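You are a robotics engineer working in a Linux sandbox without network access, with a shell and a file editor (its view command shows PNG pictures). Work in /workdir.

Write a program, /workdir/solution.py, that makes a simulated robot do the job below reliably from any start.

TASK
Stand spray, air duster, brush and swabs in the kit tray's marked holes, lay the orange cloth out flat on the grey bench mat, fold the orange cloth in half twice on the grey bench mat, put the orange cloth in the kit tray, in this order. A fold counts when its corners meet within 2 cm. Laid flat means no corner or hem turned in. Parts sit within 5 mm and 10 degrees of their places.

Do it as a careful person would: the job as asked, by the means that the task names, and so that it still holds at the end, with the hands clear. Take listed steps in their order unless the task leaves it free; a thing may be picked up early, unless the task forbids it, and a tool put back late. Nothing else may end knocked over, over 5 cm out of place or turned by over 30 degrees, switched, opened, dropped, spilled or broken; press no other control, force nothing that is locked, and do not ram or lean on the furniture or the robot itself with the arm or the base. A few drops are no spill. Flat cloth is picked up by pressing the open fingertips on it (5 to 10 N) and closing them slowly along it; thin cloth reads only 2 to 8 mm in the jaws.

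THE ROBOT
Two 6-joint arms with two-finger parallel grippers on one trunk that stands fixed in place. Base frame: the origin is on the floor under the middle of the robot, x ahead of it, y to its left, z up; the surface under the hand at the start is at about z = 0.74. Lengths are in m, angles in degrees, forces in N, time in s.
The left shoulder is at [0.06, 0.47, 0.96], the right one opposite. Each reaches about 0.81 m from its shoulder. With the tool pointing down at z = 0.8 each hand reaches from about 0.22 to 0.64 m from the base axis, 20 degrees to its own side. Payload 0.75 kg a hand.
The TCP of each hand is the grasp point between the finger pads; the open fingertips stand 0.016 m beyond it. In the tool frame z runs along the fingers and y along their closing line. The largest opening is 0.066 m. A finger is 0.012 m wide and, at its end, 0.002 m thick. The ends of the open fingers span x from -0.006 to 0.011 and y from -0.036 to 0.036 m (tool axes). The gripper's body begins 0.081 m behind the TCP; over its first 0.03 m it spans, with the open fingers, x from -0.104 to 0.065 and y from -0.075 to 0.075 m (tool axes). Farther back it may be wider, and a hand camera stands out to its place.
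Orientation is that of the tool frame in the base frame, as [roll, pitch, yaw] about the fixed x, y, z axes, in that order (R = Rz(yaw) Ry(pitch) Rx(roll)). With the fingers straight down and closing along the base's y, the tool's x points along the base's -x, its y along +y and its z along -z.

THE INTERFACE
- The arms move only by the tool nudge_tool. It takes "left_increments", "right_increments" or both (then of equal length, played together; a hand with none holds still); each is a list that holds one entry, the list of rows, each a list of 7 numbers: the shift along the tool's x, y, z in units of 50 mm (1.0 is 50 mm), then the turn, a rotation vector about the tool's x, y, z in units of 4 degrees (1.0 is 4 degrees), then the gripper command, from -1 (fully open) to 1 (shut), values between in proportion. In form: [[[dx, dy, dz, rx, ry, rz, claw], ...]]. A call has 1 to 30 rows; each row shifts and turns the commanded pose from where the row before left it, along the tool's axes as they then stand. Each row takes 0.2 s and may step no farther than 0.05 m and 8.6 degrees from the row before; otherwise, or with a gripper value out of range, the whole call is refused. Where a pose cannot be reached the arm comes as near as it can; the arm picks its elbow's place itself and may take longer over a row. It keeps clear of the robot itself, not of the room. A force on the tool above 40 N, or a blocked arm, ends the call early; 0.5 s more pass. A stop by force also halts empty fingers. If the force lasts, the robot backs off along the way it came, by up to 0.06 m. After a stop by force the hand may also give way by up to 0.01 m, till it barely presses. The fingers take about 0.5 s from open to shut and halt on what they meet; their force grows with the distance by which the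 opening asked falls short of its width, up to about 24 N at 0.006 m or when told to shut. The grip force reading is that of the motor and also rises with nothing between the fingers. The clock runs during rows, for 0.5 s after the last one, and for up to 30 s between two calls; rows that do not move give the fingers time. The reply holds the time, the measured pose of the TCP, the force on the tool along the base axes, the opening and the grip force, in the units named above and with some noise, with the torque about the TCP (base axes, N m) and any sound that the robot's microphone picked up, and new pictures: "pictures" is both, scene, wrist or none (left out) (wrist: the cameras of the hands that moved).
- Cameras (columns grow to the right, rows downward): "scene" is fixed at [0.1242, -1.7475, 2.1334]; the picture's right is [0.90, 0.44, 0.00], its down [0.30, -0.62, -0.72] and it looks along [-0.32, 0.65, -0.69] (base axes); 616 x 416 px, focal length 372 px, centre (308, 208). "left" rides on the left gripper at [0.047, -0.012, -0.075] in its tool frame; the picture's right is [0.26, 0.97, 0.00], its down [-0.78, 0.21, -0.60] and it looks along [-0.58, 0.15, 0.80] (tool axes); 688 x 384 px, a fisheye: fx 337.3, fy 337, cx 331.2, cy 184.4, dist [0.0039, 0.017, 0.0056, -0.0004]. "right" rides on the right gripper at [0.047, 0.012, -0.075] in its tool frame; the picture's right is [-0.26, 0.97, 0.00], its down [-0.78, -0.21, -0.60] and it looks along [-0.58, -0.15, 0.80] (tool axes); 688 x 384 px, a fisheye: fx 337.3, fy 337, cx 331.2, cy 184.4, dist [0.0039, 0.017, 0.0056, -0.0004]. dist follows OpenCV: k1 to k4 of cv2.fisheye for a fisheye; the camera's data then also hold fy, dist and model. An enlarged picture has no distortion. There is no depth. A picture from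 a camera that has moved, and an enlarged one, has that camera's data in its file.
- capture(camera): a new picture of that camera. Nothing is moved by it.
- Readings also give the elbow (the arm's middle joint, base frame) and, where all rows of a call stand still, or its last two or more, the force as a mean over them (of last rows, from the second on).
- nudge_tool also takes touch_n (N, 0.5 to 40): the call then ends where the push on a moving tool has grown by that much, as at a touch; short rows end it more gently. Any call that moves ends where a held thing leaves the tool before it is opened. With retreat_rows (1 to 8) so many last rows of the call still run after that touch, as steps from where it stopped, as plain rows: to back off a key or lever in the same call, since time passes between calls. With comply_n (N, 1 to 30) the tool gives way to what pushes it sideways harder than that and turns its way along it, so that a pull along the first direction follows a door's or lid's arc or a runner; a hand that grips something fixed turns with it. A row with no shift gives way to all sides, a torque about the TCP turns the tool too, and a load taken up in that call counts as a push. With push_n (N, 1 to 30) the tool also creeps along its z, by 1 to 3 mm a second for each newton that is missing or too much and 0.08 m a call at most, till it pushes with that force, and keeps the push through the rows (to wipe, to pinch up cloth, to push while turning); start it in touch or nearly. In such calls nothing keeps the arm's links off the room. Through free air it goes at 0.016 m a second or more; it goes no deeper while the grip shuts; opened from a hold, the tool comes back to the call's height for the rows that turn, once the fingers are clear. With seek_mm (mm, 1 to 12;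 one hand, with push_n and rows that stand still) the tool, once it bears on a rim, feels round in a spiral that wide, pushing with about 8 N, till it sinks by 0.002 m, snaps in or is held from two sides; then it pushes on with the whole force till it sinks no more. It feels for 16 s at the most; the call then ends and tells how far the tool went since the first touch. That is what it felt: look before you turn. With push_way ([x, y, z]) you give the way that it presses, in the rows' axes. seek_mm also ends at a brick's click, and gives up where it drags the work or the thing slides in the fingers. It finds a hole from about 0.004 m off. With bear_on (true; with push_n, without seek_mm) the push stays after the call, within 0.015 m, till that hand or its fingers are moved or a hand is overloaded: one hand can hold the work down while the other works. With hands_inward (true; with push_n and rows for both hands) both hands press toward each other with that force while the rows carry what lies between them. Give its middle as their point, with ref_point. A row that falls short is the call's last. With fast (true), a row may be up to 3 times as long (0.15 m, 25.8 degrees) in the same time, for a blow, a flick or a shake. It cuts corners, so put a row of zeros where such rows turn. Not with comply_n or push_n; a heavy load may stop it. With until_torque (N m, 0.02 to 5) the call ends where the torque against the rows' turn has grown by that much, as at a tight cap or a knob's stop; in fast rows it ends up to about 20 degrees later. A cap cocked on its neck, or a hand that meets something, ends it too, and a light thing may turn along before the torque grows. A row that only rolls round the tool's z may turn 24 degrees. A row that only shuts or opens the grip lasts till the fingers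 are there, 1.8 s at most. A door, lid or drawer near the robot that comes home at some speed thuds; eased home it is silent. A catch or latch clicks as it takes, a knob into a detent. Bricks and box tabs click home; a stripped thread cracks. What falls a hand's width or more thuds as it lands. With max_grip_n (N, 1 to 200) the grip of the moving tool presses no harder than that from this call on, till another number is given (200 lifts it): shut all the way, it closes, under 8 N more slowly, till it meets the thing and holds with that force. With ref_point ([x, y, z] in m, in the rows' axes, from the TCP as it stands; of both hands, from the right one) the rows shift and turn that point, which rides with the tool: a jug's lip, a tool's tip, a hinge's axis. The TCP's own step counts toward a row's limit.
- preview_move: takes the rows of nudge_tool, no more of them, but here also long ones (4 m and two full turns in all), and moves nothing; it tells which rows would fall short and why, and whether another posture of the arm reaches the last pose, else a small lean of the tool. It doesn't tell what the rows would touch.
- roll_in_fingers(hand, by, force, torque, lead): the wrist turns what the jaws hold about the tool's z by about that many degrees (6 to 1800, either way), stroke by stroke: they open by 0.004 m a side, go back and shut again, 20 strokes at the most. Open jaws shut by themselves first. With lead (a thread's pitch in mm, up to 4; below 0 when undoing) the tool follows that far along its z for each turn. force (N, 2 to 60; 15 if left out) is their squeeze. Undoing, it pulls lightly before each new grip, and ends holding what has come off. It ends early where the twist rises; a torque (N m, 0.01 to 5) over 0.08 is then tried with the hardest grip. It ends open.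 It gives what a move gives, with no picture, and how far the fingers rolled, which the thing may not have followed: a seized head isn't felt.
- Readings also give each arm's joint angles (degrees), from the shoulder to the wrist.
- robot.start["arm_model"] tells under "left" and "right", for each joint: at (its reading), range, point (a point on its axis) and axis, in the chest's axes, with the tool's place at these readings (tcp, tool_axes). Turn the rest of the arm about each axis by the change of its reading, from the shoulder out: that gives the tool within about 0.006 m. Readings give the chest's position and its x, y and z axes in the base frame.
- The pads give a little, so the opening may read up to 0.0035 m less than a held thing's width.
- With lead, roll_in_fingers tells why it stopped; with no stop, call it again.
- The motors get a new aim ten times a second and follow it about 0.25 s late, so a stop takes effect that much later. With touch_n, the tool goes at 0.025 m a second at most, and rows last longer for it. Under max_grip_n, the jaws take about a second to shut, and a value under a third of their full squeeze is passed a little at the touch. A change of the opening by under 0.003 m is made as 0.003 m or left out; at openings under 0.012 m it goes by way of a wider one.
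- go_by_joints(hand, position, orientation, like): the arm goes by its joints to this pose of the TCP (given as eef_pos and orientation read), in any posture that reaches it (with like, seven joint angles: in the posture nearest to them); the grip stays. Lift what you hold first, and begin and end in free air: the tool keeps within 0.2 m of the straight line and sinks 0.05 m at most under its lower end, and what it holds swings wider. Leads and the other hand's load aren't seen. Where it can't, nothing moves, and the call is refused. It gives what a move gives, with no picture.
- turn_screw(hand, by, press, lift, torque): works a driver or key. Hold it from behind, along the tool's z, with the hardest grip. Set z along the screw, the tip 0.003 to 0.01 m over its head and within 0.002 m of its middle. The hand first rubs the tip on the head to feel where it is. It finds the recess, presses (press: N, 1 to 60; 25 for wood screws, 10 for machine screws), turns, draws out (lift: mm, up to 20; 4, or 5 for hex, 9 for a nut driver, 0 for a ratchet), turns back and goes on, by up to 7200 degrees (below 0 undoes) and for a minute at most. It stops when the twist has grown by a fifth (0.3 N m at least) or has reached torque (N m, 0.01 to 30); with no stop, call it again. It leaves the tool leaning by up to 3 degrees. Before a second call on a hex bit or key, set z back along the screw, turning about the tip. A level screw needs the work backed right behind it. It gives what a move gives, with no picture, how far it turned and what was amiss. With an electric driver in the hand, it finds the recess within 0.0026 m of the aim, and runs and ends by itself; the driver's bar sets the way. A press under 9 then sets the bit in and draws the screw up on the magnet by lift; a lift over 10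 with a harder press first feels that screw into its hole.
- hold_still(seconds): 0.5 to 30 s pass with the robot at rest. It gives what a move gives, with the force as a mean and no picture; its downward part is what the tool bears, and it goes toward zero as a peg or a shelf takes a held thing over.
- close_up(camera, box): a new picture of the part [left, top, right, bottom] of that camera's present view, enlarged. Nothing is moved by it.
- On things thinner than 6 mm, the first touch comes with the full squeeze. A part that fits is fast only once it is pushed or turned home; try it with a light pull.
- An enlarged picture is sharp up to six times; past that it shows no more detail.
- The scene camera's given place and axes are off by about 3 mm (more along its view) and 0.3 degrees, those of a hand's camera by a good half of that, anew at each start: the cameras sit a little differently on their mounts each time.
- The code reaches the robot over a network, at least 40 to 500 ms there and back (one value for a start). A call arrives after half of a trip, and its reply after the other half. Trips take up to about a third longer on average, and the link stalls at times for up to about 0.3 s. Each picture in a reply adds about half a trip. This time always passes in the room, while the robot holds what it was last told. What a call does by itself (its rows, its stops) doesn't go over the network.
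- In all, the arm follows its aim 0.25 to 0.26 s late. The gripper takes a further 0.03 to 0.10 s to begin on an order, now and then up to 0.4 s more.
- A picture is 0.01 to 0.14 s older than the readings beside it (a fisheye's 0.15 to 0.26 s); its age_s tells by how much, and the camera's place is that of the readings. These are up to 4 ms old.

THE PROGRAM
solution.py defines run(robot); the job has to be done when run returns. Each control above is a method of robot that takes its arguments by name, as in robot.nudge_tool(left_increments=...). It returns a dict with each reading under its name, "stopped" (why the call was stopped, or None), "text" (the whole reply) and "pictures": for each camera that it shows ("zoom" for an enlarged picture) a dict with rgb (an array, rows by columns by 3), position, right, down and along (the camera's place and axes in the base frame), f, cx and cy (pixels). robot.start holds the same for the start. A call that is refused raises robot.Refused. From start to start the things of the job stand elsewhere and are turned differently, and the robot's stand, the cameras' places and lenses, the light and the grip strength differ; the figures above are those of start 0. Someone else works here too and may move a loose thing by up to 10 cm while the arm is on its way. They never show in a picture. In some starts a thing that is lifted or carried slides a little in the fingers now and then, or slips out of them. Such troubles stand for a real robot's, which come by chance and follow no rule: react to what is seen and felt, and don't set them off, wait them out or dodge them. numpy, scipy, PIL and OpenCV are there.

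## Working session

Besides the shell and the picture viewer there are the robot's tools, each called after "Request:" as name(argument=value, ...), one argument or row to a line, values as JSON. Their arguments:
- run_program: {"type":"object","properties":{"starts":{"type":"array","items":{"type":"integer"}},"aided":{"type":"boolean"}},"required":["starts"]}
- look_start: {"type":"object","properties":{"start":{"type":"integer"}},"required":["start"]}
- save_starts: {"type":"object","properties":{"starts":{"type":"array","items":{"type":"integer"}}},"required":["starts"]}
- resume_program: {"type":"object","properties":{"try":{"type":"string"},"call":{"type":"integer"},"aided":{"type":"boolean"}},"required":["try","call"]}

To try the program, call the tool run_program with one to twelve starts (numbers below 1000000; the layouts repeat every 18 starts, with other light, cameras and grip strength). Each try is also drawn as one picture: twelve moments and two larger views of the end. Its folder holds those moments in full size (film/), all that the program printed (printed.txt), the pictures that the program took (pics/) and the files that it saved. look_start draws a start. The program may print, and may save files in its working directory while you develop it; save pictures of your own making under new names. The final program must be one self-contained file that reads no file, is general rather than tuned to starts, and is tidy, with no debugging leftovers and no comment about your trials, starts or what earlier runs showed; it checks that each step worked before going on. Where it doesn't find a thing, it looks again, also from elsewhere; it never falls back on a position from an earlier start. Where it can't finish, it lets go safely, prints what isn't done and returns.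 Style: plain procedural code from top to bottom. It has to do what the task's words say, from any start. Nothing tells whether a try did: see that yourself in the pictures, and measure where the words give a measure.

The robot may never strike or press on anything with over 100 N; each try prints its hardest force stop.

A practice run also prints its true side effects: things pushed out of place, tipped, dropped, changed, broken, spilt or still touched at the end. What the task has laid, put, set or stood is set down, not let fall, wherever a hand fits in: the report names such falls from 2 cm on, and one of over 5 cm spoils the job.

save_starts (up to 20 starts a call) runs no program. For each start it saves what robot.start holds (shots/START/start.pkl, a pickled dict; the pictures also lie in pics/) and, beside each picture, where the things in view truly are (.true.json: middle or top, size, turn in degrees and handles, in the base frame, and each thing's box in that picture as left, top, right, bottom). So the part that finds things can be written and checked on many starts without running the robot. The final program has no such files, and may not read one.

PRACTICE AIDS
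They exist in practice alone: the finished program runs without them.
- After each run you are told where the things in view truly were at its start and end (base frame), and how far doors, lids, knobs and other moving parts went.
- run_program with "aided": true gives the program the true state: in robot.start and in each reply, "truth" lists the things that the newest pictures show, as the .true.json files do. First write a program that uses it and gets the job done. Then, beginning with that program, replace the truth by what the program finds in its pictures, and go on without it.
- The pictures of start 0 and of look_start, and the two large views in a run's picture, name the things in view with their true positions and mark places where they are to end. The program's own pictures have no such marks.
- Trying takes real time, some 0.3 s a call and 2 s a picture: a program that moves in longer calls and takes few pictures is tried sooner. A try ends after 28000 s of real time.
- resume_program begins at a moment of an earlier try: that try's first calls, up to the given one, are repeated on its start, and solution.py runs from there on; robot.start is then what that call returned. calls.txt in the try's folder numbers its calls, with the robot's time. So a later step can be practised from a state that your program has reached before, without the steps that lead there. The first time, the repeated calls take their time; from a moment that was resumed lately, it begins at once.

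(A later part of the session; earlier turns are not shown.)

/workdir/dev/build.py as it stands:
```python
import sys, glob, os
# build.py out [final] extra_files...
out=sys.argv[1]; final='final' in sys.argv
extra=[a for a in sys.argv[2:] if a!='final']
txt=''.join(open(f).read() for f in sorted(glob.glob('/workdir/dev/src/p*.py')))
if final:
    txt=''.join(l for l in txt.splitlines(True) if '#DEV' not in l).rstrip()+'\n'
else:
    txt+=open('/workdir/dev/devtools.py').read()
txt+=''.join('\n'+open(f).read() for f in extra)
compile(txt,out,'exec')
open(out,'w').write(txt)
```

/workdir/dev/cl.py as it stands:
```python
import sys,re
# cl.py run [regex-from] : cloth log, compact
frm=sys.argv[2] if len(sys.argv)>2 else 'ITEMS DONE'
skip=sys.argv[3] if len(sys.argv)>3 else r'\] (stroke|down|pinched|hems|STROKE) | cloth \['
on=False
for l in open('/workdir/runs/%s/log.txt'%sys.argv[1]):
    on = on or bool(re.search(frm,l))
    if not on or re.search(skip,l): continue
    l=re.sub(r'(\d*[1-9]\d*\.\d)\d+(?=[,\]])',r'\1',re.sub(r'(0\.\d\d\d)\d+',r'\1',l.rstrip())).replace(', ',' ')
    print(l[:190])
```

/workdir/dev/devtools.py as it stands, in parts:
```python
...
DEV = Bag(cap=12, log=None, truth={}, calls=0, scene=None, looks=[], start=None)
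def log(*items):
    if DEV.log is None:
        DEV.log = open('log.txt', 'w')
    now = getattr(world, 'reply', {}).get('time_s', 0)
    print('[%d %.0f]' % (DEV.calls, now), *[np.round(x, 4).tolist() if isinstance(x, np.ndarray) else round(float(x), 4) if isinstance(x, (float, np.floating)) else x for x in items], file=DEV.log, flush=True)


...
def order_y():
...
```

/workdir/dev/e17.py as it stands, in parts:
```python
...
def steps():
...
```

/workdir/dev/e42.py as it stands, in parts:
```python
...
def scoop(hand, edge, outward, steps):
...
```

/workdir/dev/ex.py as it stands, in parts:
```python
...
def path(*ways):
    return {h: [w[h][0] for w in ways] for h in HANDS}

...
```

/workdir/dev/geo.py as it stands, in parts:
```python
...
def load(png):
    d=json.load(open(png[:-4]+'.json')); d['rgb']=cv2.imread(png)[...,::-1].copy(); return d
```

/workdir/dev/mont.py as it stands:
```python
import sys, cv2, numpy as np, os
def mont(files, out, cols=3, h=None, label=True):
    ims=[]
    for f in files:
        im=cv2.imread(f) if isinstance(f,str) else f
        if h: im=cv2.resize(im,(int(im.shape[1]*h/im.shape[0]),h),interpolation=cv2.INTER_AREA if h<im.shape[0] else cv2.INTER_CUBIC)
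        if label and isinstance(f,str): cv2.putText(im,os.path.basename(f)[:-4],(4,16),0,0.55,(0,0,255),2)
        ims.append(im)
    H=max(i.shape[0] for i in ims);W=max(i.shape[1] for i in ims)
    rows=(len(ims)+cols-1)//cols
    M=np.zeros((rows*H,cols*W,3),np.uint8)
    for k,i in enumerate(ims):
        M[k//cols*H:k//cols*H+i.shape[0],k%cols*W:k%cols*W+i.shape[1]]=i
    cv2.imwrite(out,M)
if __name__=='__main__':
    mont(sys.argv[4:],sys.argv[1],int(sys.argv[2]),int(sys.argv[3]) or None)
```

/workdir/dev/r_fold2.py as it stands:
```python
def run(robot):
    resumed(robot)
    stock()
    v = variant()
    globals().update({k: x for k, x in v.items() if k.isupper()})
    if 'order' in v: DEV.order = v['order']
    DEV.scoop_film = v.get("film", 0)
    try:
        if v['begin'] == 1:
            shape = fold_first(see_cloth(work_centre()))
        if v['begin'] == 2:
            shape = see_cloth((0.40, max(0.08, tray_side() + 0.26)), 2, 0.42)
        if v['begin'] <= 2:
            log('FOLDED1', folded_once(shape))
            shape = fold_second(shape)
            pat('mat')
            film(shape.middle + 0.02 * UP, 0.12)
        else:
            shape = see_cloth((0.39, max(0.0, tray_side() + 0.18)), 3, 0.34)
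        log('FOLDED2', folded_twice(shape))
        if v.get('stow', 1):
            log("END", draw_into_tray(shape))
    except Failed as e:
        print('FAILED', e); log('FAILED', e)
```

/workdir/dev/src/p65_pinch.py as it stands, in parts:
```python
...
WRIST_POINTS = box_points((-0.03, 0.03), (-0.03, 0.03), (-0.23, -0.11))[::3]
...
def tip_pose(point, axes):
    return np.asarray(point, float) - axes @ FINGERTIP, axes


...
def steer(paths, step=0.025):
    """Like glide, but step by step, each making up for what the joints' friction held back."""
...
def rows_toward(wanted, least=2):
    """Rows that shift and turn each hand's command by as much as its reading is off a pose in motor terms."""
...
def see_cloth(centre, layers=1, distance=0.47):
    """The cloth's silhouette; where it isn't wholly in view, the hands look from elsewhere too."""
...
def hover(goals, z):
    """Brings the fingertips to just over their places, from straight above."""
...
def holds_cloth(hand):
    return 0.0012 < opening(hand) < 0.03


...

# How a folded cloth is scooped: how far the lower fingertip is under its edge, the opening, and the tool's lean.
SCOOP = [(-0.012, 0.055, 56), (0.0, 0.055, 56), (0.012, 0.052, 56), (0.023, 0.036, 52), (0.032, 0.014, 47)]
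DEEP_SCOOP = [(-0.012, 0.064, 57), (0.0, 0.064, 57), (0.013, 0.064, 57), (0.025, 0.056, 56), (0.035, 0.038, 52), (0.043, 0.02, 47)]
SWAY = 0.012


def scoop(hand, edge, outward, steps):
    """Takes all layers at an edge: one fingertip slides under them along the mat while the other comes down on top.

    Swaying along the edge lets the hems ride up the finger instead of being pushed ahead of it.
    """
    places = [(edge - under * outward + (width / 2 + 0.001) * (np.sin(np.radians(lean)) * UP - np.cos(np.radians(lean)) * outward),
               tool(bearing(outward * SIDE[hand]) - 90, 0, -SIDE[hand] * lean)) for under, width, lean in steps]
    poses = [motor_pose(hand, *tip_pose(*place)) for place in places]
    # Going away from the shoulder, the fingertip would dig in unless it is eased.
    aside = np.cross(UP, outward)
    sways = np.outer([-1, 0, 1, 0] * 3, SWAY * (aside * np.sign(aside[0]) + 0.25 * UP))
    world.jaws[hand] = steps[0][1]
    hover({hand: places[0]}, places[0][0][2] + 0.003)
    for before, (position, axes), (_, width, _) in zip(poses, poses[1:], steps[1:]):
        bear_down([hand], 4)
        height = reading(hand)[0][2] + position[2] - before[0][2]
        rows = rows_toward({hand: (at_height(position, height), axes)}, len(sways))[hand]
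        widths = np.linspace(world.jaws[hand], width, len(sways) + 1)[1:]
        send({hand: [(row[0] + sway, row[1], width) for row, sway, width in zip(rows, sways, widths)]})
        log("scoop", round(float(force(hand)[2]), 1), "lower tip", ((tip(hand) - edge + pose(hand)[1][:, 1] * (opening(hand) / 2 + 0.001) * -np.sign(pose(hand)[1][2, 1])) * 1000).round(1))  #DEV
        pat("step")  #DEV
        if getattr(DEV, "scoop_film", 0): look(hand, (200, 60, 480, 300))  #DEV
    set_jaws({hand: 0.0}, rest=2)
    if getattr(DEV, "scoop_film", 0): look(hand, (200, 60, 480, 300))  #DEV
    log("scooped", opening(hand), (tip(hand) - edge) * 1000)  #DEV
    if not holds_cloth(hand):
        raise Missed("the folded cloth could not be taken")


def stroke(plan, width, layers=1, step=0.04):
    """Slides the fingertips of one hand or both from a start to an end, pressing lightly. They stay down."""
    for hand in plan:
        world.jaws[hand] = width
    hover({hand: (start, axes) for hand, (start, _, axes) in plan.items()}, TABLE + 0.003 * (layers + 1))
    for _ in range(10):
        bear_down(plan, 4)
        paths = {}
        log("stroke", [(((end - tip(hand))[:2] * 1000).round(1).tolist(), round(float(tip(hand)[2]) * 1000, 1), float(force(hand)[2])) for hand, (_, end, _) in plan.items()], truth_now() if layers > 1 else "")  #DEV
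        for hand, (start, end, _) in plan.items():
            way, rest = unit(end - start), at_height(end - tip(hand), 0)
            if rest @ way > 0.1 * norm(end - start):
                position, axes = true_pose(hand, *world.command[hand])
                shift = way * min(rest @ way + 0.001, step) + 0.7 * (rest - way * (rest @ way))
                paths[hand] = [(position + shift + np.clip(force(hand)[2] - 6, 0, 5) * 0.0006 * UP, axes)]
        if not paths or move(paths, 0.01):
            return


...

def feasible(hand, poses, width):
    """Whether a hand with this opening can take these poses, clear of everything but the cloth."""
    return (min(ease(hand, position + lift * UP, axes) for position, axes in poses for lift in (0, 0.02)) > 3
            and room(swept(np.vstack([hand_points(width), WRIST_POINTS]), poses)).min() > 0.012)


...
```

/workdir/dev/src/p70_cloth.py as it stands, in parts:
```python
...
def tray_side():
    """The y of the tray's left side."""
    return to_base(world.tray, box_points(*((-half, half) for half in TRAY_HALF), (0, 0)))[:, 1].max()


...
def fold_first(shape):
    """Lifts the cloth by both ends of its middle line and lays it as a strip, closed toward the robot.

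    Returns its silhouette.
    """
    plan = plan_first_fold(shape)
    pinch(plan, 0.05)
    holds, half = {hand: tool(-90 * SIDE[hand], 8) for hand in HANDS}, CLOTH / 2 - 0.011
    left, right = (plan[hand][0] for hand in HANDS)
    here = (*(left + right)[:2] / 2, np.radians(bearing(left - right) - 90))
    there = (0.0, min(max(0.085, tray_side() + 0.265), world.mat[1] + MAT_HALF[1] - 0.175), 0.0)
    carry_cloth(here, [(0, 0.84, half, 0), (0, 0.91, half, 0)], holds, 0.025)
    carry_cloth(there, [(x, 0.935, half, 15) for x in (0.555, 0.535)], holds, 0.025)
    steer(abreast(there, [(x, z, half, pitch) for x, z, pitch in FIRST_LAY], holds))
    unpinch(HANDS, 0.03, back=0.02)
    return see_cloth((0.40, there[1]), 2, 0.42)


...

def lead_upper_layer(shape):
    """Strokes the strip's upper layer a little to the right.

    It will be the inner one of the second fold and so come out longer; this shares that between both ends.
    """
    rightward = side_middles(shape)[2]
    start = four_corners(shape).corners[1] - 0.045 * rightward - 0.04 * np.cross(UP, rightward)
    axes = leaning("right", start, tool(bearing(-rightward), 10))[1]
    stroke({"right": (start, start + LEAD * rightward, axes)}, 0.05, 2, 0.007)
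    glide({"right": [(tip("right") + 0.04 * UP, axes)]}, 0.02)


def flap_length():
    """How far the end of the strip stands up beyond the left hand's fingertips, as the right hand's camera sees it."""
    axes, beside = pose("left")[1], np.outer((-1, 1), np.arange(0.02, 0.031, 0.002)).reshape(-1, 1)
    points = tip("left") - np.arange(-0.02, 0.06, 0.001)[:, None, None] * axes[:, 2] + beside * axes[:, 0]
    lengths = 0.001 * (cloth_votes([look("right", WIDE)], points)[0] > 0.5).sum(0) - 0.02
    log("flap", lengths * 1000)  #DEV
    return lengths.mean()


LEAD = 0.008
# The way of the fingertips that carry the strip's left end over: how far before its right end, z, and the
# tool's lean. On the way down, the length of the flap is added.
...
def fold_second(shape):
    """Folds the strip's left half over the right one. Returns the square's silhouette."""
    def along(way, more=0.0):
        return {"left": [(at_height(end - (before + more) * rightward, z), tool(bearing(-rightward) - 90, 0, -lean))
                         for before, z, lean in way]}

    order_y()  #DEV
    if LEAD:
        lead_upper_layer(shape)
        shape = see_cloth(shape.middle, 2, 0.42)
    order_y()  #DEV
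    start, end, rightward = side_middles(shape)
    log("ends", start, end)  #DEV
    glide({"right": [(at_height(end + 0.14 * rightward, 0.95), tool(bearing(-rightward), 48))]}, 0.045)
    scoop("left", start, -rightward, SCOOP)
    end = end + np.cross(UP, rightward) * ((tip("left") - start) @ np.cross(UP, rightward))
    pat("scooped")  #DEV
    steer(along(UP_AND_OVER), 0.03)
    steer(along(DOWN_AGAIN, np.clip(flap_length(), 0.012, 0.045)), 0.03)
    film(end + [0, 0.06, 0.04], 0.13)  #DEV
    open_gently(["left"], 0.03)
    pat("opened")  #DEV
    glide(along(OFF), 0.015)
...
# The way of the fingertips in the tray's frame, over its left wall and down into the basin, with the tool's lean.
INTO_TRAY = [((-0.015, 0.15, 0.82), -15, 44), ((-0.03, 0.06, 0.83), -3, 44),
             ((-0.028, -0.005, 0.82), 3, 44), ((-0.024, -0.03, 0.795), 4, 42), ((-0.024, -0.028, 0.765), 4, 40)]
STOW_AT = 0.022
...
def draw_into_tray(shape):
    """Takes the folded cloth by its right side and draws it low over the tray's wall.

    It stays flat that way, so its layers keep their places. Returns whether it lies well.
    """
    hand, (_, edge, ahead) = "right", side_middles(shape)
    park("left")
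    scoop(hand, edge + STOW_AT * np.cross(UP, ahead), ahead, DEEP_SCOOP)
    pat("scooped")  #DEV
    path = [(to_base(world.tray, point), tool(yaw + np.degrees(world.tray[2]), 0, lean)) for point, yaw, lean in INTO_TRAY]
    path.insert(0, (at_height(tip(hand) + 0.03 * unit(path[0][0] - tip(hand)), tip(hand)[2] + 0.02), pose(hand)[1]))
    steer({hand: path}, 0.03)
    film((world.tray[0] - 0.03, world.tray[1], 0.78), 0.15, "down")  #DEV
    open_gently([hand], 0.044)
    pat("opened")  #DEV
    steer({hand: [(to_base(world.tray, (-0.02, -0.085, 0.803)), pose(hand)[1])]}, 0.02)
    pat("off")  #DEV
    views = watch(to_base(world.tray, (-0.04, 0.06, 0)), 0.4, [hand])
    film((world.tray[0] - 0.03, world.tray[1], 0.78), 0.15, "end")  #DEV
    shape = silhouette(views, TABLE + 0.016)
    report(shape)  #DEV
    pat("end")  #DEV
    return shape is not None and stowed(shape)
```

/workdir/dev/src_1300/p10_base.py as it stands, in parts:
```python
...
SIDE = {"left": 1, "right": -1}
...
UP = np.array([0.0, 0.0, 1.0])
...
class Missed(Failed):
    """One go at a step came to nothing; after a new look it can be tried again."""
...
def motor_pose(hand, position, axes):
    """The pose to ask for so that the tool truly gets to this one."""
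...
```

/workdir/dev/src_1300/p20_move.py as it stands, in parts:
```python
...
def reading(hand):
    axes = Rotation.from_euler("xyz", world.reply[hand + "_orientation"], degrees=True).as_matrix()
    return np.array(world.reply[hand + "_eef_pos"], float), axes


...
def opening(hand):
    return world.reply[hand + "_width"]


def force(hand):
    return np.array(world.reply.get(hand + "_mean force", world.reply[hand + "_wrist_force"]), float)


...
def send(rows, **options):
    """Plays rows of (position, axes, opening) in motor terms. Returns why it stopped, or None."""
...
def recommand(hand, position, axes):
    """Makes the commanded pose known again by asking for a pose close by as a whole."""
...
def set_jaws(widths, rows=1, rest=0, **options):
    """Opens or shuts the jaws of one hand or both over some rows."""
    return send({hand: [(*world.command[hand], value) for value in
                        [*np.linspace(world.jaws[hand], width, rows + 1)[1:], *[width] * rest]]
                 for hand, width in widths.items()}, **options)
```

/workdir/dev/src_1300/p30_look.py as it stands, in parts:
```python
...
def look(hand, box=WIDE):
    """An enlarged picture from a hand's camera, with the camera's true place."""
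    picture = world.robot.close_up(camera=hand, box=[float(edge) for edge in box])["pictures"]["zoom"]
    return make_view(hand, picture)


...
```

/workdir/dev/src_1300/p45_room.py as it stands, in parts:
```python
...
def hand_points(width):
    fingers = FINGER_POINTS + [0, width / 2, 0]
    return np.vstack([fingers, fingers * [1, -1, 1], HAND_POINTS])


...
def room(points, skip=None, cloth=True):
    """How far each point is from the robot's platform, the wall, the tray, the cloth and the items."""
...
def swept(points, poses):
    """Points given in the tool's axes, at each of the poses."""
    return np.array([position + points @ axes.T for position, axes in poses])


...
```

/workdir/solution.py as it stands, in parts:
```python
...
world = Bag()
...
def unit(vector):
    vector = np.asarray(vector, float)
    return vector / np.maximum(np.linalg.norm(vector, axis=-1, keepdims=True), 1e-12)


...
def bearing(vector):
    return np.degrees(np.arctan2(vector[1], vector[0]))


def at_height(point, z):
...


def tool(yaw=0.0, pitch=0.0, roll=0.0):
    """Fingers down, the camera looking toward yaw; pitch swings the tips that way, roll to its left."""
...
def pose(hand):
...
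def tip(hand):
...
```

View /workdir/pics/m.png

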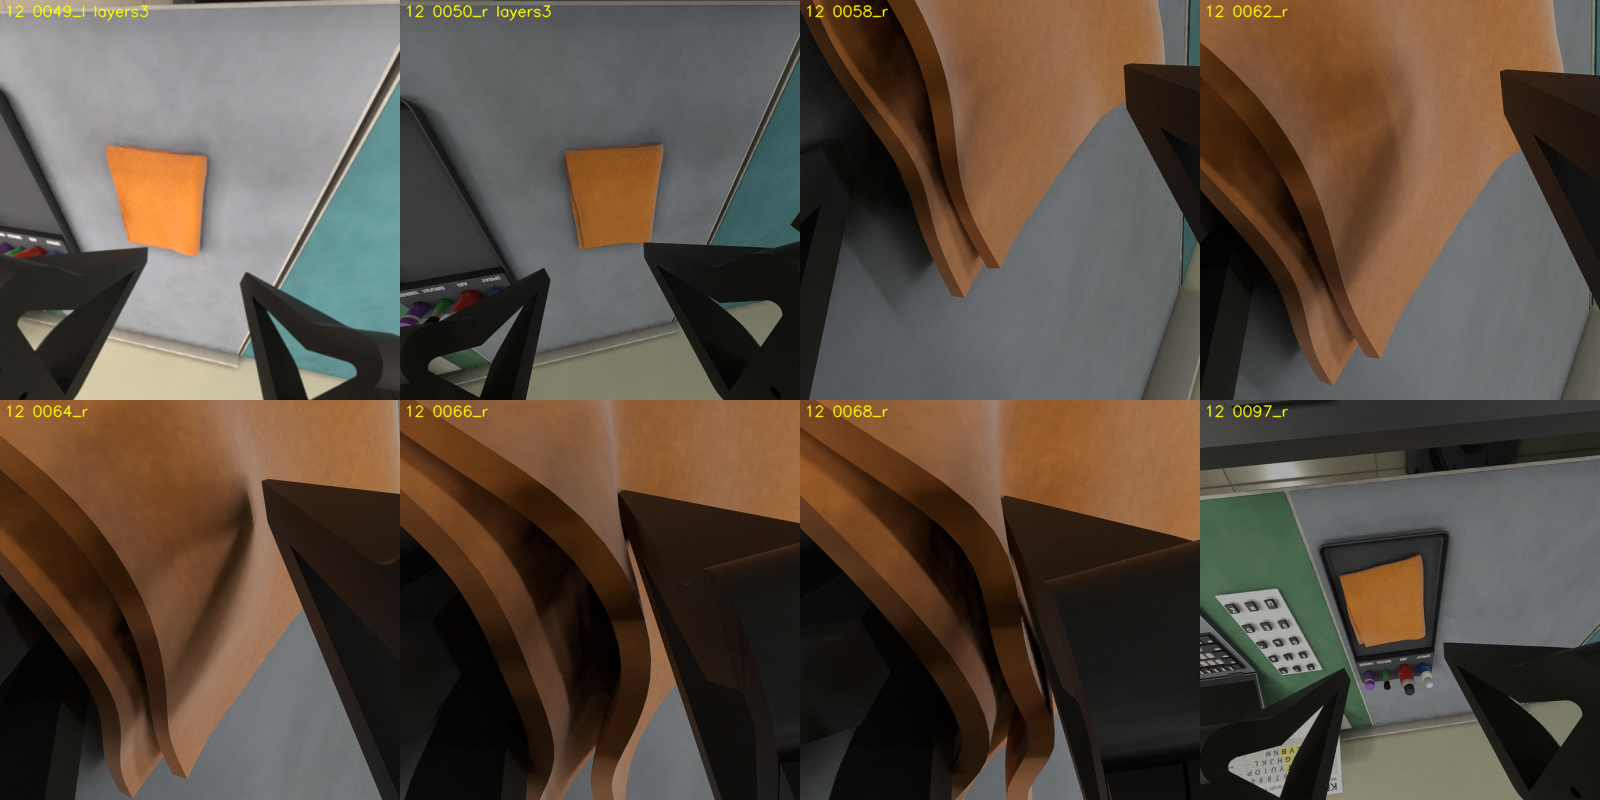

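```bash
cd /workdir
python3 - <<'EOF'
p='/workdir/dev/src/p70_cloth.py'; s=open(p).read()
s=s.replace('''INTO_TRAY = [((-0.015, 0.15, 0.82), -15, 44), ((-0.03, 0.06, 0.83), -3, 44),
             ((-0.028, -0.005, 0.82), 3, 44), ((-0.024, -0.03, 0.795), 4, 42), ((-0.024, -0.028, 0.765), 4, 40)]''',
'''INTO_TRAY = [((-0.015, 0.15, 0.82), -15), ((-0.03, 0.06, 0.83), -3),
             ((-0.028, -0.005, 0.82), 3), ((-0.024, -0.03, 0.795), 4), ((-0.024, -0.028, 0.765), 4)]
CARRY_LEAN = 33''')
s=s.replace("tool(yaw + np.degrees(world.tray[2]), 0, lean)) for point, yaw, lean in INTO_TRAY]","tool(yaw + np.degrees(world.tray[2]), 0, CARRY_LEAN)) for point, yaw in INTO_TRAY]")
s=s.replace("path.insert(0, (at_height(tip(hand) + 0.03 * unit(path[0][0] - tip(hand)), tip(hand)[2] + 0.02), pose(hand)[1]))",
"path.insert(0, (at_height(tip(hand) + 0.015 * unit(path[0][0] - tip(hand)), tip(hand)[2] + 0.012), tool(bearing(-ahead) - 90, 0, CARRY_LEAN)))")
open(p,'w').write(s)
EOF
printf '%s\n' "dict(begin=3, film=0, SWAY=0.0, order=[1,2,3,0])" "dict(begin=3, film=0, SWAY=0.006, STOW_AT=.012, order=[1,2,3,0])" > dev/queue.txt && python3 dev/build.py solution.py dev/e42.py dev/r_fold2.py
```

```text
(no output)
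```

Request:
resume_program(
  try="114_start12",
  call=344,
  aided=true,
)

```text
start 12: the program ran to its end; ended at 585 s after 48 calls; force stops 0; side effects: none; picture: runs/115_start12/film.png
truly, at the start (base frame, m): screen spray bottle middle [0.428, 0.122, 0.795], turned -157.0 degrees; air duster can middle [0.564, 0.149, 0.802], turned 89.0 degrees; keyboard brush middle [0.396, 0.191, 0.788], turned -76.0 degrees; swab tube middle [0.319, 0.071, 0.783], turned 22.0 degrees; orange cloth middle [0.421, -0.092, 0.76], its own corners [[0.321, -0.07, 0.767], [0.424, -0.109, 0.743], [0.498, -0.231, 0.743], [0.48, 0.042, 0.743]], 36% lying open; grey bench mat top [0.534, -0.148, 0.74], turned -90.0 degrees; kit tray top [0.365, -0.39, 0.744], turned -90.0 degrees; kit tray middle [0.405, -0.39, 0.757], turned -90.0 degrees
truly, at the end (base frame, m): screen spray bottle middle [0.521, -0.313, 0.799], turned -140.0 degrees; air duster can middle [0.521, -0.367, 0.806], turned 4.0 degrees; keyboard brush middle [0.522, -0.422, 0.792], turned 40.0 degrees; swab tube middle [0.521, -0.468, 0.787], turned 34.0 degrees; orange cloth middle [0.362, -0.389, 0.76], its own corners [[0.428, -0.465, 0.767], [0.426, -0.466, 0.747], [0.426, -0.467, 0.752], [0.427, -0.48, 0.76]], 25% lying open; grey bench mat top [0.534, -0.148, 0.74], turned -90.0 degrees; kit tray top [0.365, -0.39, 0.744], turned -90.0 degrees; kit tray middle [0.405, -0.39, 0.757], turned -90.0 degrees; key cap middle [0.325, -0.627, 0.757], turned 0.0 degrees; key cap middle [0.365, -0.627, 0.757], turned -90.0 degrees; key cap middle [0.405, -0.627, 0.757], turned -90.0 degrees; key cap middle [0.325, -0.665, 0.757], turned -90.0 degrees; key cap middle [0.445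, -0.627, 0.757], turned -90.0 degrees; key cap middle [0.365, -0.665, 0.757], turned -90.0 degrees; key cap middle [0.405, -0.665, 0.757], turned 0.0 degrees; key cap middle [0.485, -0.627, 0.757], turned -90.0 degrees
```

Request:
resume_program(
  try="114_start12",
  call=344,
  aided=true,
)

```text
start 12: the program ran to its end; ended at 583 s after 47 calls; force stops 0; side effects: none; picture: runs/116_start12/film.png
truly, at the start (base frame, m): screen spray bottle middle [0.428, 0.122, 0.795], turned -157.0 degrees; air duster can middle [0.564, 0.149, 0.802], turned 89.0 degrees; keyboard brush middle [0.396, 0.191, 0.788], turned -76.0 degrees; swab tube middle [0.319, 0.071, 0.783], turned 22.0 degrees; orange cloth middle [0.421, -0.092, 0.76], its own corners [[0.321, -0.07, 0.767], [0.424, -0.109, 0.743], [0.498, -0.231, 0.743], [0.48, 0.042, 0.743]], 36% lying open; grey bench mat top [0.534, -0.148, 0.74], turned -90.0 degrees; kit tray top [0.365, -0.39, 0.744], turned -90.0 degrees; kit tray middle [0.405, -0.39, 0.757], turned -90.0 degrees
truly, at the end (base frame, m): screen spray bottle middle [0.521, -0.313, 0.799], turned -140.0 degrees; air duster can middle [0.521, -0.367, 0.806], turned 4.0 degrees; keyboard brush middle [0.522, -0.422, 0.792], turned 40.0 degrees; swab tube middle [0.521, -0.468, 0.787], turned 34.0 degrees; orange cloth middle [0.372, -0.395, 0.759], its own corners [[0.448, -0.457, 0.766], [0.436, -0.462, 0.747], [0.443, -0.464, 0.752], [0.446, -0.475, 0.759]], 25% lying open; grey bench mat top [0.534, -0.148, 0.74], turned -90.0 degrees; kit tray top [0.365, -0.39, 0.744], turned -90.0 degrees; kit tray middle [0.405, -0.39, 0.757], turned -90.0 degrees; key cap middle [0.325, -0.627, 0.757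], turned 0.0 degrees; key cap middle [0.365, -0.627, 0.757], turned -90.0 degrees; key cap middle [0.405, -0.627, 0.757], turned -90.0 degrees; key cap middle [0.325, -0.665, 0.757], turned -90.0 degrees; key cap middle [0.445, -0.627, 0.757], turned -90.0 degrees; key cap middle [0.365, -0.665, 0.757], turned -90.0 degrees; key cap middle [0.405, -0.665, 0.757], turned 0.0 degrees; key cap middle [0.485, -0.627, 0.757], turned -90.0 degrees
```

```bash
cd /workdir && for r in 115 116; do python3 dev/cl.py ${r}_start12 "VARIANT" 'zzz' | grep -v "TRUE\| cloth " | sed 's/tips \[\[[0-9 -]*\]//' | cut -c1-150; done
```

```text
[2 523] VARIANT dict(begin=3 film=0 SWAY=0.0 order=[1,2,3,0])
[5 524] SEEN cover 0.27 mid [392 -37] sides [156 158 160 156] diag [227 219] bends [75 85 61 77] dent 2 bulge 6 turn 0
[5 524] FOLDED2 True
[9 533] hover [-8.6 -9.4 12.2] [-2.4 -14.0 -0.1]
[10 534] pushed [-4.4 -4.6 6.6] [-2.0 -13.7 -0.2] 534.1
[11 537] scoop 0.0 [-1.7 -1.0 1.6] lower tip [1.2 -0.6 2.8] cmd-read [5.0 4.0 -0.579]
[11 537] PAT step K [465 -107 753] x [1 3 0 -4] y [2 6 -10 1] z [3 8 17 25] SPREAD 16 0.27 0.774  [413 -102 771]]
[12 539] scoop 0.013 [-2.0 -1.7 1.1] lower tip [0.2 13.6 1.4] cmd-read [5.3 3.1 0.758]
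[12 539] PAT step K [465 -107 753] x [1 3 0 -4] y [2 6 -10 1] z [3 8 17 25] SPREAD 16 0.27 0.774  [412 -88 770]]
[13 542] scoop 0.025 [-1.2 -1.4 0.9] lower tip [0.3 23.7 0.1] cmd-read [5.5 4.4 3.4]
[13 542] PAT step K [463 -106 753] x [-1 3 1 -3] y [2 7 -9 0] z [3 8 16 25] SPREAD 16 0.27 0.774  [413 -81 764]]
[14 544] scoop 0.035 [-5.8 -6.8 10.5] lower tip [3.6 32.0 -0.7] cmd-read [2.7 7.9 4.0]
[14 544] PAT step K [463 -105 753] x [-3 3 2 -1] y [3 6 -9 1] z [3 7 15 26] SPREAD 15 0.27 0.773  [416 -76 755]]
[15 544] STOP stopped in row 8 (right hand): the held thing left the tool; the commanded pose is now the measured one
[15 547] scoop 0.043 [-1.7 -0.9 0.6] lower tip [1.8 44.8 0.2] cmd-read [0.0 0.0 0.0]
[15 547] PAT step K [456 -102 760] x [-6 2 2 3] y [0 1 -10 10] z [3 11 23 42] SPREAD 20 0.25 0.785  [414 -68 749]]
[16 548] scooped 0.015 [1.5 53.8 9.7]
[17 550] PAT steer K [454 -100 766] x [-7 0 3 4] y [-1 -1 -11 12] z [3 18 31 50] SPREAD 23 0.25 0.79  [412 -67 753]]
[17 550] lifted cmd-read [1.5 -0.543 7.2]
[18 550] resynced [-1.0 52.4 11.8] 0.015
[18 550] PAT scooped K [453 -101 763] x [-6 0 2 4] y [0 -1 -11 12] z [3 15 27 48] SPREAD 23 0.25 0.788  [411 -68 752]]
[21 554] PAT steer K [452 -113 775] x [-7 0 4 4] y [-4 -3 -9 16] z [8 29 45 57] SPREAD 25 0.25 0.798  [408 -85 759]]
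[27 561] PAT steer K [424 -279 836] x [-12 -2 2 13] y [-3 -3 -11 18] z [74 88 103 121] SPREAD 33 0.2 0.861  [393 -239 821]]
[31 566] PAT steer K [415 -361 846] x [-11 -1 4 8] y [-6 -4 -11 22] z [82 98 114 132] SPREAD 33 0.19 0.872  [377 -329 831]]
[34 569] PAT steer K [422 -420 836] x [-11 0 6 5] y [-9 -3 -8 21] z [72 89 106 119] SPREAD 34 0.2 0.859  [380 -393 819]]
[36 572] PAT steer K [426 -446 810] x [-9 0 4 6] y [-6 -3 -10 19] z [46 63 79 94] SPREAD 29 0.22 0.834  [384 -418 796]]
[38 574] PAT steer K [424 -451 781] x [-12 -2 4 11] y [-7 -5 -6 18] z [17 33 53 60] SPREAD 33 0.22 0.805  [386 -420 765]]
[40 576] PAT opened K [428 -463 766] x [-6 -3 4 4] y [1 0 -7 5] z [7 21 37 40] SPREAD 12 0.24 0.797  [387 -419 765]]
[44 581] PAT steer K [430 -467 756] x [-1 -1 0 1] y [3 2 -10 5] z [7 12 20 27] SPREAD 15 0.25 0.787  [389 -474 802]]
[44 581] PAT off K [430 -467 756] x [-1 -1 0 1] y [3 2 -10 5] z [7 12 20 27] SPREAD 15 0.25 0.787  [389 -474 802]]
[47 584] SEEN cover 0.26 mid [369 -388] sides [143 166 159 154] diag [215 224] bends [67 76 70 66] dent 2 bulge 5 turn -3
[47 584] PAT end K [430 -467 756] x [-1 -1 0 1] y [3 2 -10 5] z [7 12 20 27] SPREAD 15 0.25 0.787  [302 -406 1032]]
[47 584] END True
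[2 523] VARIANT dict(begin=3 film=0 SWAY=0.006 STOW_AT=.012 order=[1,2,3,0])
[5 524] SEEN cover 0.27 mid [392 -36] sides [156 158 159 157] diag [227 219] bends [80 85 61 80] dent 2 bulge 6 turn -0
[5 524] FOLDED2 True
[9 533] hover [-7.1 -6.8 10.3] [-2.0 -14.1 -0.1]
[10 534] pushed [-4.3 -4.8 6.9] [-1.6 -13.8 -0.1] 534.3
[11 537] scoop 0.0 [-0.8 -0.2 0.9] lower tip [5.1 1.0 0.3] cmd-read [1.4 3.0 1.8]
[11 537] PAT step K [465 -107 753] x [1 3 0 -4] y [2 6 -10 1] z [3 8 17 25] SPREAD 16 0.27 0.774  [406 -101 769]]
[12 539] scoop 0.013 [1.6 0.0 0.4] lower tip [-0.9 12.1 0.5] cmd-read [2.7 3.2 1.7]
[12 539] PAT step K [465 -107 753] x [1 3 0 -4] y [2 6 -10 1] z [3 8 17 25] SPREAD 16 0.27 0.774  [401 -90 769]]
[13 542] scoop 0.025 [-4.0 -4.6 5.0] lower tip [2.0 22.4 -0.2] cmd-read [1.6 6.2 3.6]
[13 542] PAT step K [464 -107 753] x [1 3 1 -4] y [2 7 -9 1] z [3 8 17 25] SPREAD 16 0.27 0.773  [404 -82 763]]
[14 544] scoop 0.035 [-7.6 -9.5 12.9] lower tip [0.8 35.6 -0.5] cmd-read [2.1 5.8 3.7]
[14 544] PAT step K [463 -106 752] x [-3 2 2 -2] y [2 7 -9 0] z [3 7 14 24] SPREAD 16 0.27 0.776  [402 -73 755]]
[15 546] scoop 0.043 [-3.6 -4.8 7.1] lower tip [1.5 42.9 -0.6] cmd-read [2.5 6.1 4.1]
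[15 546] PAT step K [461 -106 754] x [-4 4 2 -2] y [2 5 -10 3] z [3 7 17 30] SPREAD 15 0.26 0.784  [403 -70 747]]
[16 548] scooped 0.010 [1.6 51.4 7.1]
[17 549] PAT steer K [459 -105 761] x [-5 3 2 0] y [2 2 -10 6] z [3 12 28 40] SPREAD 16 0.25 0.789  [401 -68 753]]
[17 549] lifted cmd-read [4.0 3.8 9.5]
[18 550] resynced [0.097 51.3 12.0] 0.010
[18 550] PAT scooped K [459 -105 760] x [-5 3 2 0] y [2 3 -9 4] z [3 12 27 39] SPREAD 14 0.25 0.788  [401 -69 752]]
[20 553] PAT steer K [455 -117 768] x [-6 2 3 1] y [1 -1 -10 10] z [3 21 39 51] SPREAD 20 0.24 0.798  [396 -85 757]]
[26 560] PAT steer K [434 -287 828] x [-11 -4 -1 17] y [-2 -6 -13 20] z [63 76 95 118] SPREAD 36 0.2 0.861  [394 -239 821]]
[30 564] PAT steer K [427 -367 837] x [-10 -1 0 11] y [-4 -6 -13 23] z [71 85 103 128] SPREAD 37 0.2 0.871  [377 -329 830]]
[33 568] PAT steer K [433 -428 826] x [-10 -2 2 9] y [-5 -7 -12 24] z [62 74 92 117] SPREAD 36 0.2 0.86  [381 -394 819]]
[35 570] PAT steer K [442 -450 803] x [-8 1 3 5] y [-3 -5 -13 20] z [35 53 70 93] SPREAD 33 0.22 0.836  [385 -420 796]]
[37 572] PAT steer K [441 -452 774] x [-12 1 2 8] y [-5 -6 -12 24] z [7 24 40 64] SPREAD 36 0.23 0.807  [388 -418 766]]
[39 575] PAT opened K [445 -461 759] x [-7 0 2 5] y [1 -1 -9 9] z [7 12 24 33] SPREAD 18 0.24 0.8  [387 -417 765]]
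[43 580] PAT steer K [447 -462 756] x [-7 0 3 5] y [2 0 -10 8] z [7 12 19 26] SPREAD 18 0.25 0.79  [389 -474 802]]
[43 580] PAT off K [447 -462 756] x [-7 0 3 5] y [2 0 -10 8] z [7 12 19 26] SPREAD 18 0.25 0.79  [389 -474 802]]
[46 582] SEEN cover 0.27 mid [378 -394] sides [144 169 164 155] diag [228 219] bends [73 73 67 64] dent 3 bulge 8 turn 4
[46 582] PAT end K [447 -462 756] x [-7 0 3 5] y [2 0 -10 8] z [7 12 19 26] SPREAD 18 0.25 0.79  [302 -406 1033]]
[46 582] END True
```

```bash
cd /workdir && python3 - <<'EOF'
import pickle, glob, cv2, numpy as np
ims=[]
for r in ('114','115','116'):
    fs=sorted(glob.glob('runs/%s_start12/looks/*right.pkl'%r))
    d=pickle.load(open(fs[-1],'rb')); im=cv2.imdecode(d['png'],1)
    ims.append(cv2.resize(im[210:470,200:460],(520,520),interpolation=cv2.INTER_CUBIC))
cv2.imwrite('pics/m.png',np.hstack(ims))
EOF
```

```text
(no output)
```

View /workdir/pics/m.png

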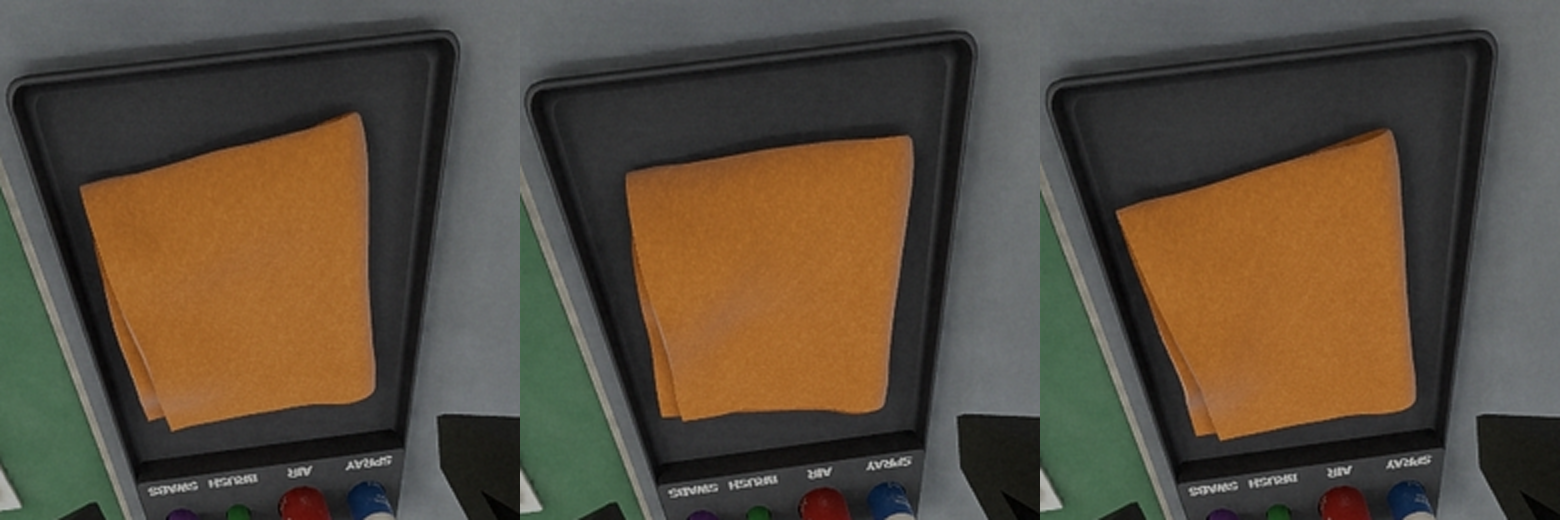

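```bash
cd /workdir
python3 - <<'EOF'
p='dev/src/p65_pinch.py'; s=open(p).read()
old=s[s.index("# How a folded cloth is scooped"):s.index("def stroke(plan")]
new='''# How a folded cloth is scooped: how far the lower fingertip is under its edge, the opening, and the tool's lean.
SCOOP = [(-0.015, 0.055, 56), (-0.003, 0.055, 56), (0.009, 0.052, 56), (0.02, 0.036, 52), (0.028, 0.014, 47)]
DEEP_SCOOP = [(-0.012, 0.064, 57), (0.0, 0.064, 57), (0.013, 0.064, 57), (0.025, 0.056, 56), (0.035, 0.038, 52),
              (0.043, 0.02, 47)]


def facing(hand, inward, lean):
    """The tool with its fingers leant to point inward, one of them over the other."""
    return tool(bearing(-inward * SIDE[hand]) - 90, 0, -SIDE[hand] * lean)


def scoop(hand, edge, inward, steps):
    """Takes all layers at an edge: one fingertip slides under them along the mat while the other comes down on top.

    The finger lies as flat as it can, so that the hems ride up on it instead of being pushed ahead of it.
    """
    places = [(edge + under * inward + (width / 2 + 0.001) * (np.sin(np.radians(lean)) * UP + np.cos(np.radians(lean)) * inward),
               facing(hand, inward, lean)) for under, width, lean in steps]
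    log("scoop room", [round(1000 * float(room(swept(np.vstack([hand_points(step[1]), WRIST_POINTS]), [tip_pose(*place)])).min())) for place, step in zip(places, steps)])  #DEV
    if not all(feasible(hand, [tip_pose(*place)], width, 0.003) for place, (_, width, _) in zip(places, steps)):
        raise Missed("there is no room beside the folded cloth")
    poses = [motor_pose(hand, *tip_pose(*place)) for place in places]
    world.jaws[hand] = steps[0][1]
    hover({hand: places[0]}, places[0][0][2] + 0.004)
    for before, (position, axes), (_, width, _) in zip(poses[:1] + poses, poses, steps):
        height = reading(hand)[0][2] + position[2] - before[0][2]
        rows = rows_toward({hand: (at_height(position, height), axes)}, 8)[hand]
        send({hand: [(*row[:2], value) for row, value in zip(rows, np.linspace(world.jaws[hand], width, len(rows) + 1)[1:])]},
             push_n=4, push_way=(-world.command[hand][1][2]).tolist())
        log("scoop", round(float(force(hand)[2]), 1), "lower tip", ((tip(hand) - edge + pose(hand)[1][:, 1] * (opening(hand) / 2 + 0.001) * -np.sign(pose(hand)[1][2, 1])) * 1000).round(1))  #DEV
        if getattr(DEV, "scoop_film", 0): look(hand, (200, 60, 480, 300))  #DEV
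    set_jaws({hand: 0.0}, rest=2)
    log("scooped", opening(hand), (tip(hand) - edge) * 1000)  #DEV
    steer({hand: [(tip(hand) + 0.012 * UP, pose(hand)[1])]})
    recommand(hand, *reading(hand))
    if not holds_cloth(hand):
        raise Missed("the folded cloth could not be taken")


'''
s=s.replace(old,new)
s=s.replace("def feasible(hand, poses, width):","def feasible(hand, poses, width, margin=0.012):")
s=s.replace("WRIST_POINTS]), poses)).min() > 0.012)","WRIST_POINTS]), poses)).min() > margin)")
open(p,'w').write(s)
p='dev/src/p70_cloth.py'; s=open(p).read()
old=s[s.index("def lead_upper_layer"):s.index("def flap_length")]
s=s.replace(old,"").replace("LEAD = 0.008\n","")
s=s.replace('''    order_y()  #DEV
    if LEAD:
        lead_upper_layer(shape)
        shape = see_cloth(shape.middle, 2, 0.42)
''','')
s=s.replace('''tool(bearing(-rightward) - 90, 0, -lean))''','''facing("left", rightward, lean))''')
s=s.replace('scoop("left", start, -rightward, SCOOP)','scoop("left", start, rightward, SCOOP)')
s=s.replace("np.cross(UP, ahead), ahead, DEEP_SCOOP)","np.cross(UP, ahead), -ahead, DEEP_SCOOP)")
s=s.replace("tool(bearing(-ahead) - 90, 0, CARRY_LEAN)","facing(hand, -ahead, CARRY_LEAN)")
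s=s.replace("max(0.085, tray_side() + 0.265)","max(0.085, tray_side() + 0.295)")
open(p,'w').write(s)
EOF
cat dev/t_reach.py
```

```text
from off import *
for st in (1,11,15,12,7,2):
    world.error, world.mat, world.tray, world.cast = pickle.load(open('/workdir/dev/cache/%d.pkl'%st,'rb')); world.heap=[]; stock()
    ts=tray_side(); yc=min(max(0.085, ts + 0.265), world.mat[1] + MAT_HALF[1] - 0.175)
    half=CLOTH/2-.011; holds = {hand: tool(-90 * SIDE[hand], 8) for hand in HANDS}
    P=abreast((0,yc,0),[(0.555,.935,half,15),(0.535,.935,half,15)]+[(x,z,half,p) for x,z,p in FIRST_LAY],holds)
    print(st,'ts %.3f yc %.3f'%(ts,yc))
    for h in HANDS:
        G=[leaning(h,*p) for p in P[h]]
        print('  lay',h,[round(ease(h,*g)) for g in G],'lean',[round(np.degrees(norm(turn_between(g[1],p[1])))) for g,p in zip(G,P[h])],'room',[round(1000*room(swept(np.vstack([hand_points(.03),WRIST_POINTS]),[g])).min()) for g in G])
    r=np.array([0,-1.,0]); end=np.array([.39,yc-CLOTH/2,TABLE])
    W=[(at_height(end-(b+m)*r,z),tool(bearing(-r)-90,0,-l)) for way,m in ((UP_AND_OVER,0),(DOWN_AGAIN,.015),(OFF,0)) for b,z,l in way]
    G=[leaning('left',*p) for p in W]
    print('  fold2',[round(ease('left',*g)) for g in G],'lean',[round(np.degrees(norm(turn_between(g[1],p[1])))) for g,p in zip(G,W)],'room',[round(1000*room(swept(np.vstack([hand_points(.03),WRIST_POINTS]),[g])).min()) for g in G])
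    for hand,edge,out,steps in (('left',end-CLOTH*r,-r,SCOOP),('right',end+[.017,-.01,0],r,DEEP_SCOOP)):
        G=[tip_pose(edge - under * out + (width / 2 + 0.001) * (np.sin(np.radians(lean)) * UP - np.cos(np.radians(lean)) * out), tool(bearing(out * SIDE[hand]) - 90, 0, -SIDE[hand] * lean)) for under, width, lean in steps]
        print('  scoop',hand,[round(ease(hand,*g)) for g in G],'room',[round(1000*room(swept(np.vstack([hand_points(s[1]),WRIST_POINTS]),[g])).min()) for g,s in zip(G,steps)])
    W=[(to_base(world.tray, point), tool(yaw + np.degrees(world.tray[2]), 0, lean)) for point, yaw, lean in INTO_TRAY]
    G=[leaning('right',*p) for p in W]
    print('  stow',[round(ease('right',*g)) for g in G],'lean',[round(np.degrees(norm(turn_between(g[1],p[1])))) for g,p in zip(G,W)],'room',[round(1000*room(swept(np.vstack([hand_points(.03),WRIST_POINTS]),[g])).min()) for g in G])
    g=leaning('right',at_height(end+.14*r,.95),tool(90,48)); print('  watch',round(ease('right',*g)),round(np.degrees(norm(turn_between(g[1],tool(90,48))))),round(1000*room(swept(np.vstack([hand_points(.066),WRIST_POINTS]),[g])).min()))
```

```bash
cd /workdir && python3 - <<'EOF'
p='dev/t_reach.py'; s=open(p).read()
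s=s.replace("ts + 0.265","ts + 0.295").replace("[.017,-.01,0]","[.022,-.012,0]").replace("0, lean)) for point, yaw, lean in INTO_TRAY]","0, CARRY_LEAN)) for point, yaw in INTO_TRAY]").replace("(1,11,15,12,7,2)","(1,11,15,16,12,7,2)")
open(p,'w').write(s)
EOF
cat dev/off.py | head -20; python3 dev/build.py solution.py && cd dev && python3 t_reach.py
```

```text
import os, sys, glob, pickle
os.system('cd /workdir && python3 dev/build.py dev/lib.py')
sys.path.insert(0, '/workdir/dev')
from lib import *
import lib
from mont import mont
DEV.offline = True
def raw(f):
    d = pickle.load(open(f, 'rb')); d['picture']['rgb'] = cv2.imdecode(d['png'], 1)[..., ::-1].copy(); return d
def load_view(f, state=None):
    d = raw(f)
    st = d['state']
    if state is not None: st = dict(st, error=state[0], mat=state[1], tray=state[2])
    if st.get('cast') is None: st.pop('cast', 0)
    for k, v in st.items(): setattr(world, k, v)
    world.reply = d['reply']; DEV.truth = d['truth']
    v = make_view(d['camera'], d['picture']); v.name = os.path.basename(f)[:-4]; v.raw = d['picture']['rgb']; v.tag = d['tag']
    return v
def hand_looks(run):
    return [f for f in sorted(glob.glob('/workdir/runs/%s/looks/*.pkl' % run)) if 'scene' not in f]
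1 ts -0.176 yc 0.119
  lay left [23, 26, 30, 2, 3, 5] lean [0, 0, 0, 8, 2, 0] room [219, 239, 254, 81, 49, 20]
  lay right [4, 4, 3, 20, 18, 19] lean [12, 8, 2, 0, 0, 0] room [160, 165, 143, 87, 50, 20]
  fold2 [26, 25, 32, 22, 12, 2, 5, 3] lean [0, 0, 0, 0, 0, 0, 4, 8] room [140, 146, 155, 149, 142, 112, 113, 122]
  scoop left [33, 33, 33, 34, 32] room [140, 140, 140, 140, 140]
  scoop right [25, 24, 23, 22, 21, 19] room [2, 14, 19, 23, 31, 41]
  stow [7, 20, 28, 28, 24] lean [0, 0, 0, 0, 0] room [43, 63, 71, 42, 19]
  watch 40 0 101
11 ts -0.079 yc 0.216
  lay left [27, 30, 33, 3, 5, 3] lean [0, 0, 0, 14, 22, 0] room [215, 235, 250, 105, 78, 20]
  lay right [4, 4, 3, 12, 14, 16] lean [32, 28, 22, 0, 0, 0] room [126, 129, 109, 87, 50, 20]
  fold2 [32, 27, 31, 33, 27, 22, 20, 17] lean [0, 0, 0, 0, 0, 0, 0, 0] room [140, 146, 155, 149, 142, 109, 103, 105]
  scoop left [33, 33, 33, 34, 35] room [140, 140, 140, 140, 140]
  scoop right [17, 16, 14, 13, 11, 10] room [2, 13, 11, 16, 26, 38]
  stow [5, 14, 20, 20, 18] lean [0, 0, 0, 0, 0] room [43, 63, 71, 42, 19]
  watch 32 0 99
15 ts -0.073 yc 0.222
  lay left [27, 30, 33, 2, 4, 3] lean [0, 0, 0, 14, 22, 2] room [268, 288, 265, 105, 78, 22]
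  lay right [3, 3, 4, 11, 13, 15] lean [32, 28, 24, 0, 0, 0] room [125, 135, 117, 87, 50, 20]
  fold2 [33, 27, 31, 33, 27, 23, 21, 18] lean [0, 0, 0, 0, 0, 0, 0, 0] room [140, 146, 155, 149, 142, 117, 118, 121]
  scoop left [32, 33, 33, 34, 35] room [140, 140, 140, 140, 140]
  scoop right [16, 15, 13, 12, 10, 9] room [2, 14, 27, 37, 44, 48]
  stow [11, 20, 25, 25, 22] lean [0, 0, 0, 0, 0] room [43, 63, 71, 42, 19]
  watch 31 0 117
16 ts -0.127 yc 0.168
  lay left [26, 28, 32, 4, 5, 6] lean [0, 0, 0, 8, 2, 0] room [220, 240, 255, 80, 49, 20]
  lay right [2, 5, 4, 21, 23, 23] lean [20, 18, 12, 0, 0, 0] room [145, 146, 126, 87, 50, 20]
  fold2 [29, 26, 32, 28, 21, 14, 12, 7] lean [0, 0, 0, 0, 0, 0, 0, 0] room [140, 146, 155, 149, 142, 112, 106, 108]
  scoop left [33, 33, 33, 34, 35] room [140, 140, 140, 140, 140]
  scoop right [21, 20, 19, 18, 17, 16] room [2, 14, 20, 23, 31, 42]
  stow [6, 17, 25, 24, 21] lean [0, 0, 0, 0, 0] room [43, 63, 71, 42, 19]
  watch 35 0 101
12 ts -0.278 yc 0.051
  lay left [18, 21, 25, 3, 3, 5] lean [0, 0, 0, 2, 0, 0] room [275, 295, 265, 89, 50, 20]
  lay right [3, 8, 14, 12, 11, 12] lean [0, 0, 0, 0, 0, 0] room [199, 201, 176, 87, 50, 20]
  fold2 [22, 26, 25, 12, 2, 4, 3, 4] lean [0, 0, 0, 0, 6, 16, 18, 24] room [140, 146, 155, 149, 137, 127, 126, 129]
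  scoop left [32, 32, 32, 32, 28] room [140, 140, 140, 140, 140]
  scoop right [28, 28, 27, 26, 26, 22] room [36, 48, 61, 71, 77, 82]
  stow [17, 32, 39, 39, 35] lean [0, 0, 0, 0, 0] room [43, 63, 71, 42, 19]
  watch 43 0 127
7 ts -0.184 yc 0.111
  lay left [23, 25, 30, 3, 3, 4] lean [0, 0, 0, 8, 2, 0] room [314, 297, 265, 95, 49, 20]
  lay right [3, 3, 2, 19, 18, 18] lean [10, 6, 0, 0, 0, 0] room [175, 186, 164, 87, 50, 20]
  fold2 [25, 25, 32, 21, 11, 3, 2, 4] lean [0, 0, 0, 0, 0, 2, 4, 10] room [140, 146, 155, 149, 142, 120, 123, 122]
  scoop left [33, 33, 33, 33, 31] room [140, 140, 140, 140, 140]
  scoop right [25, 24, 23, 23, 22, 20] room [2, 14, 27, 38, 44, 48]
  stow [17, 29, 36, 36, 32] lean [0, 0, 0, 0, 0] room [43, 63, 71, 42, 19]
  watch 40 0 149
2 ts -0.230 yc 0.085
  lay left [21, 24, 28, 3, 3, 4] lean [0, 0, 0, 6, 2, 0] room [224, 244, 259, 93, 49, 20]
  lay right [4, 4, 9, 16, 15, 15] lean [6, 2, 0, 0, 0, 0] room [184, 188, 161, 87, 50, 20]
  fold2 [24, 25, 29, 18, 4, 3, 3, 4] lean [0, 0, 0, 0, 0, 8, 10, 16] room [140, 146, 155, 149, 142, 134, 133, 136]
  scoop left [33, 33, 32, 33, 30] room [140, 140, 140, 140, 140]
  scoop right [26, 26, 25, 24, 24, 21] room [17, 20, 27, 28, 36, 50]
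  stow [9, 24, 32, 31, 27] lean [0, 0, 0, 0, 0] room [43, 63, 71, 42, 19]
  watch 42 0 103
```

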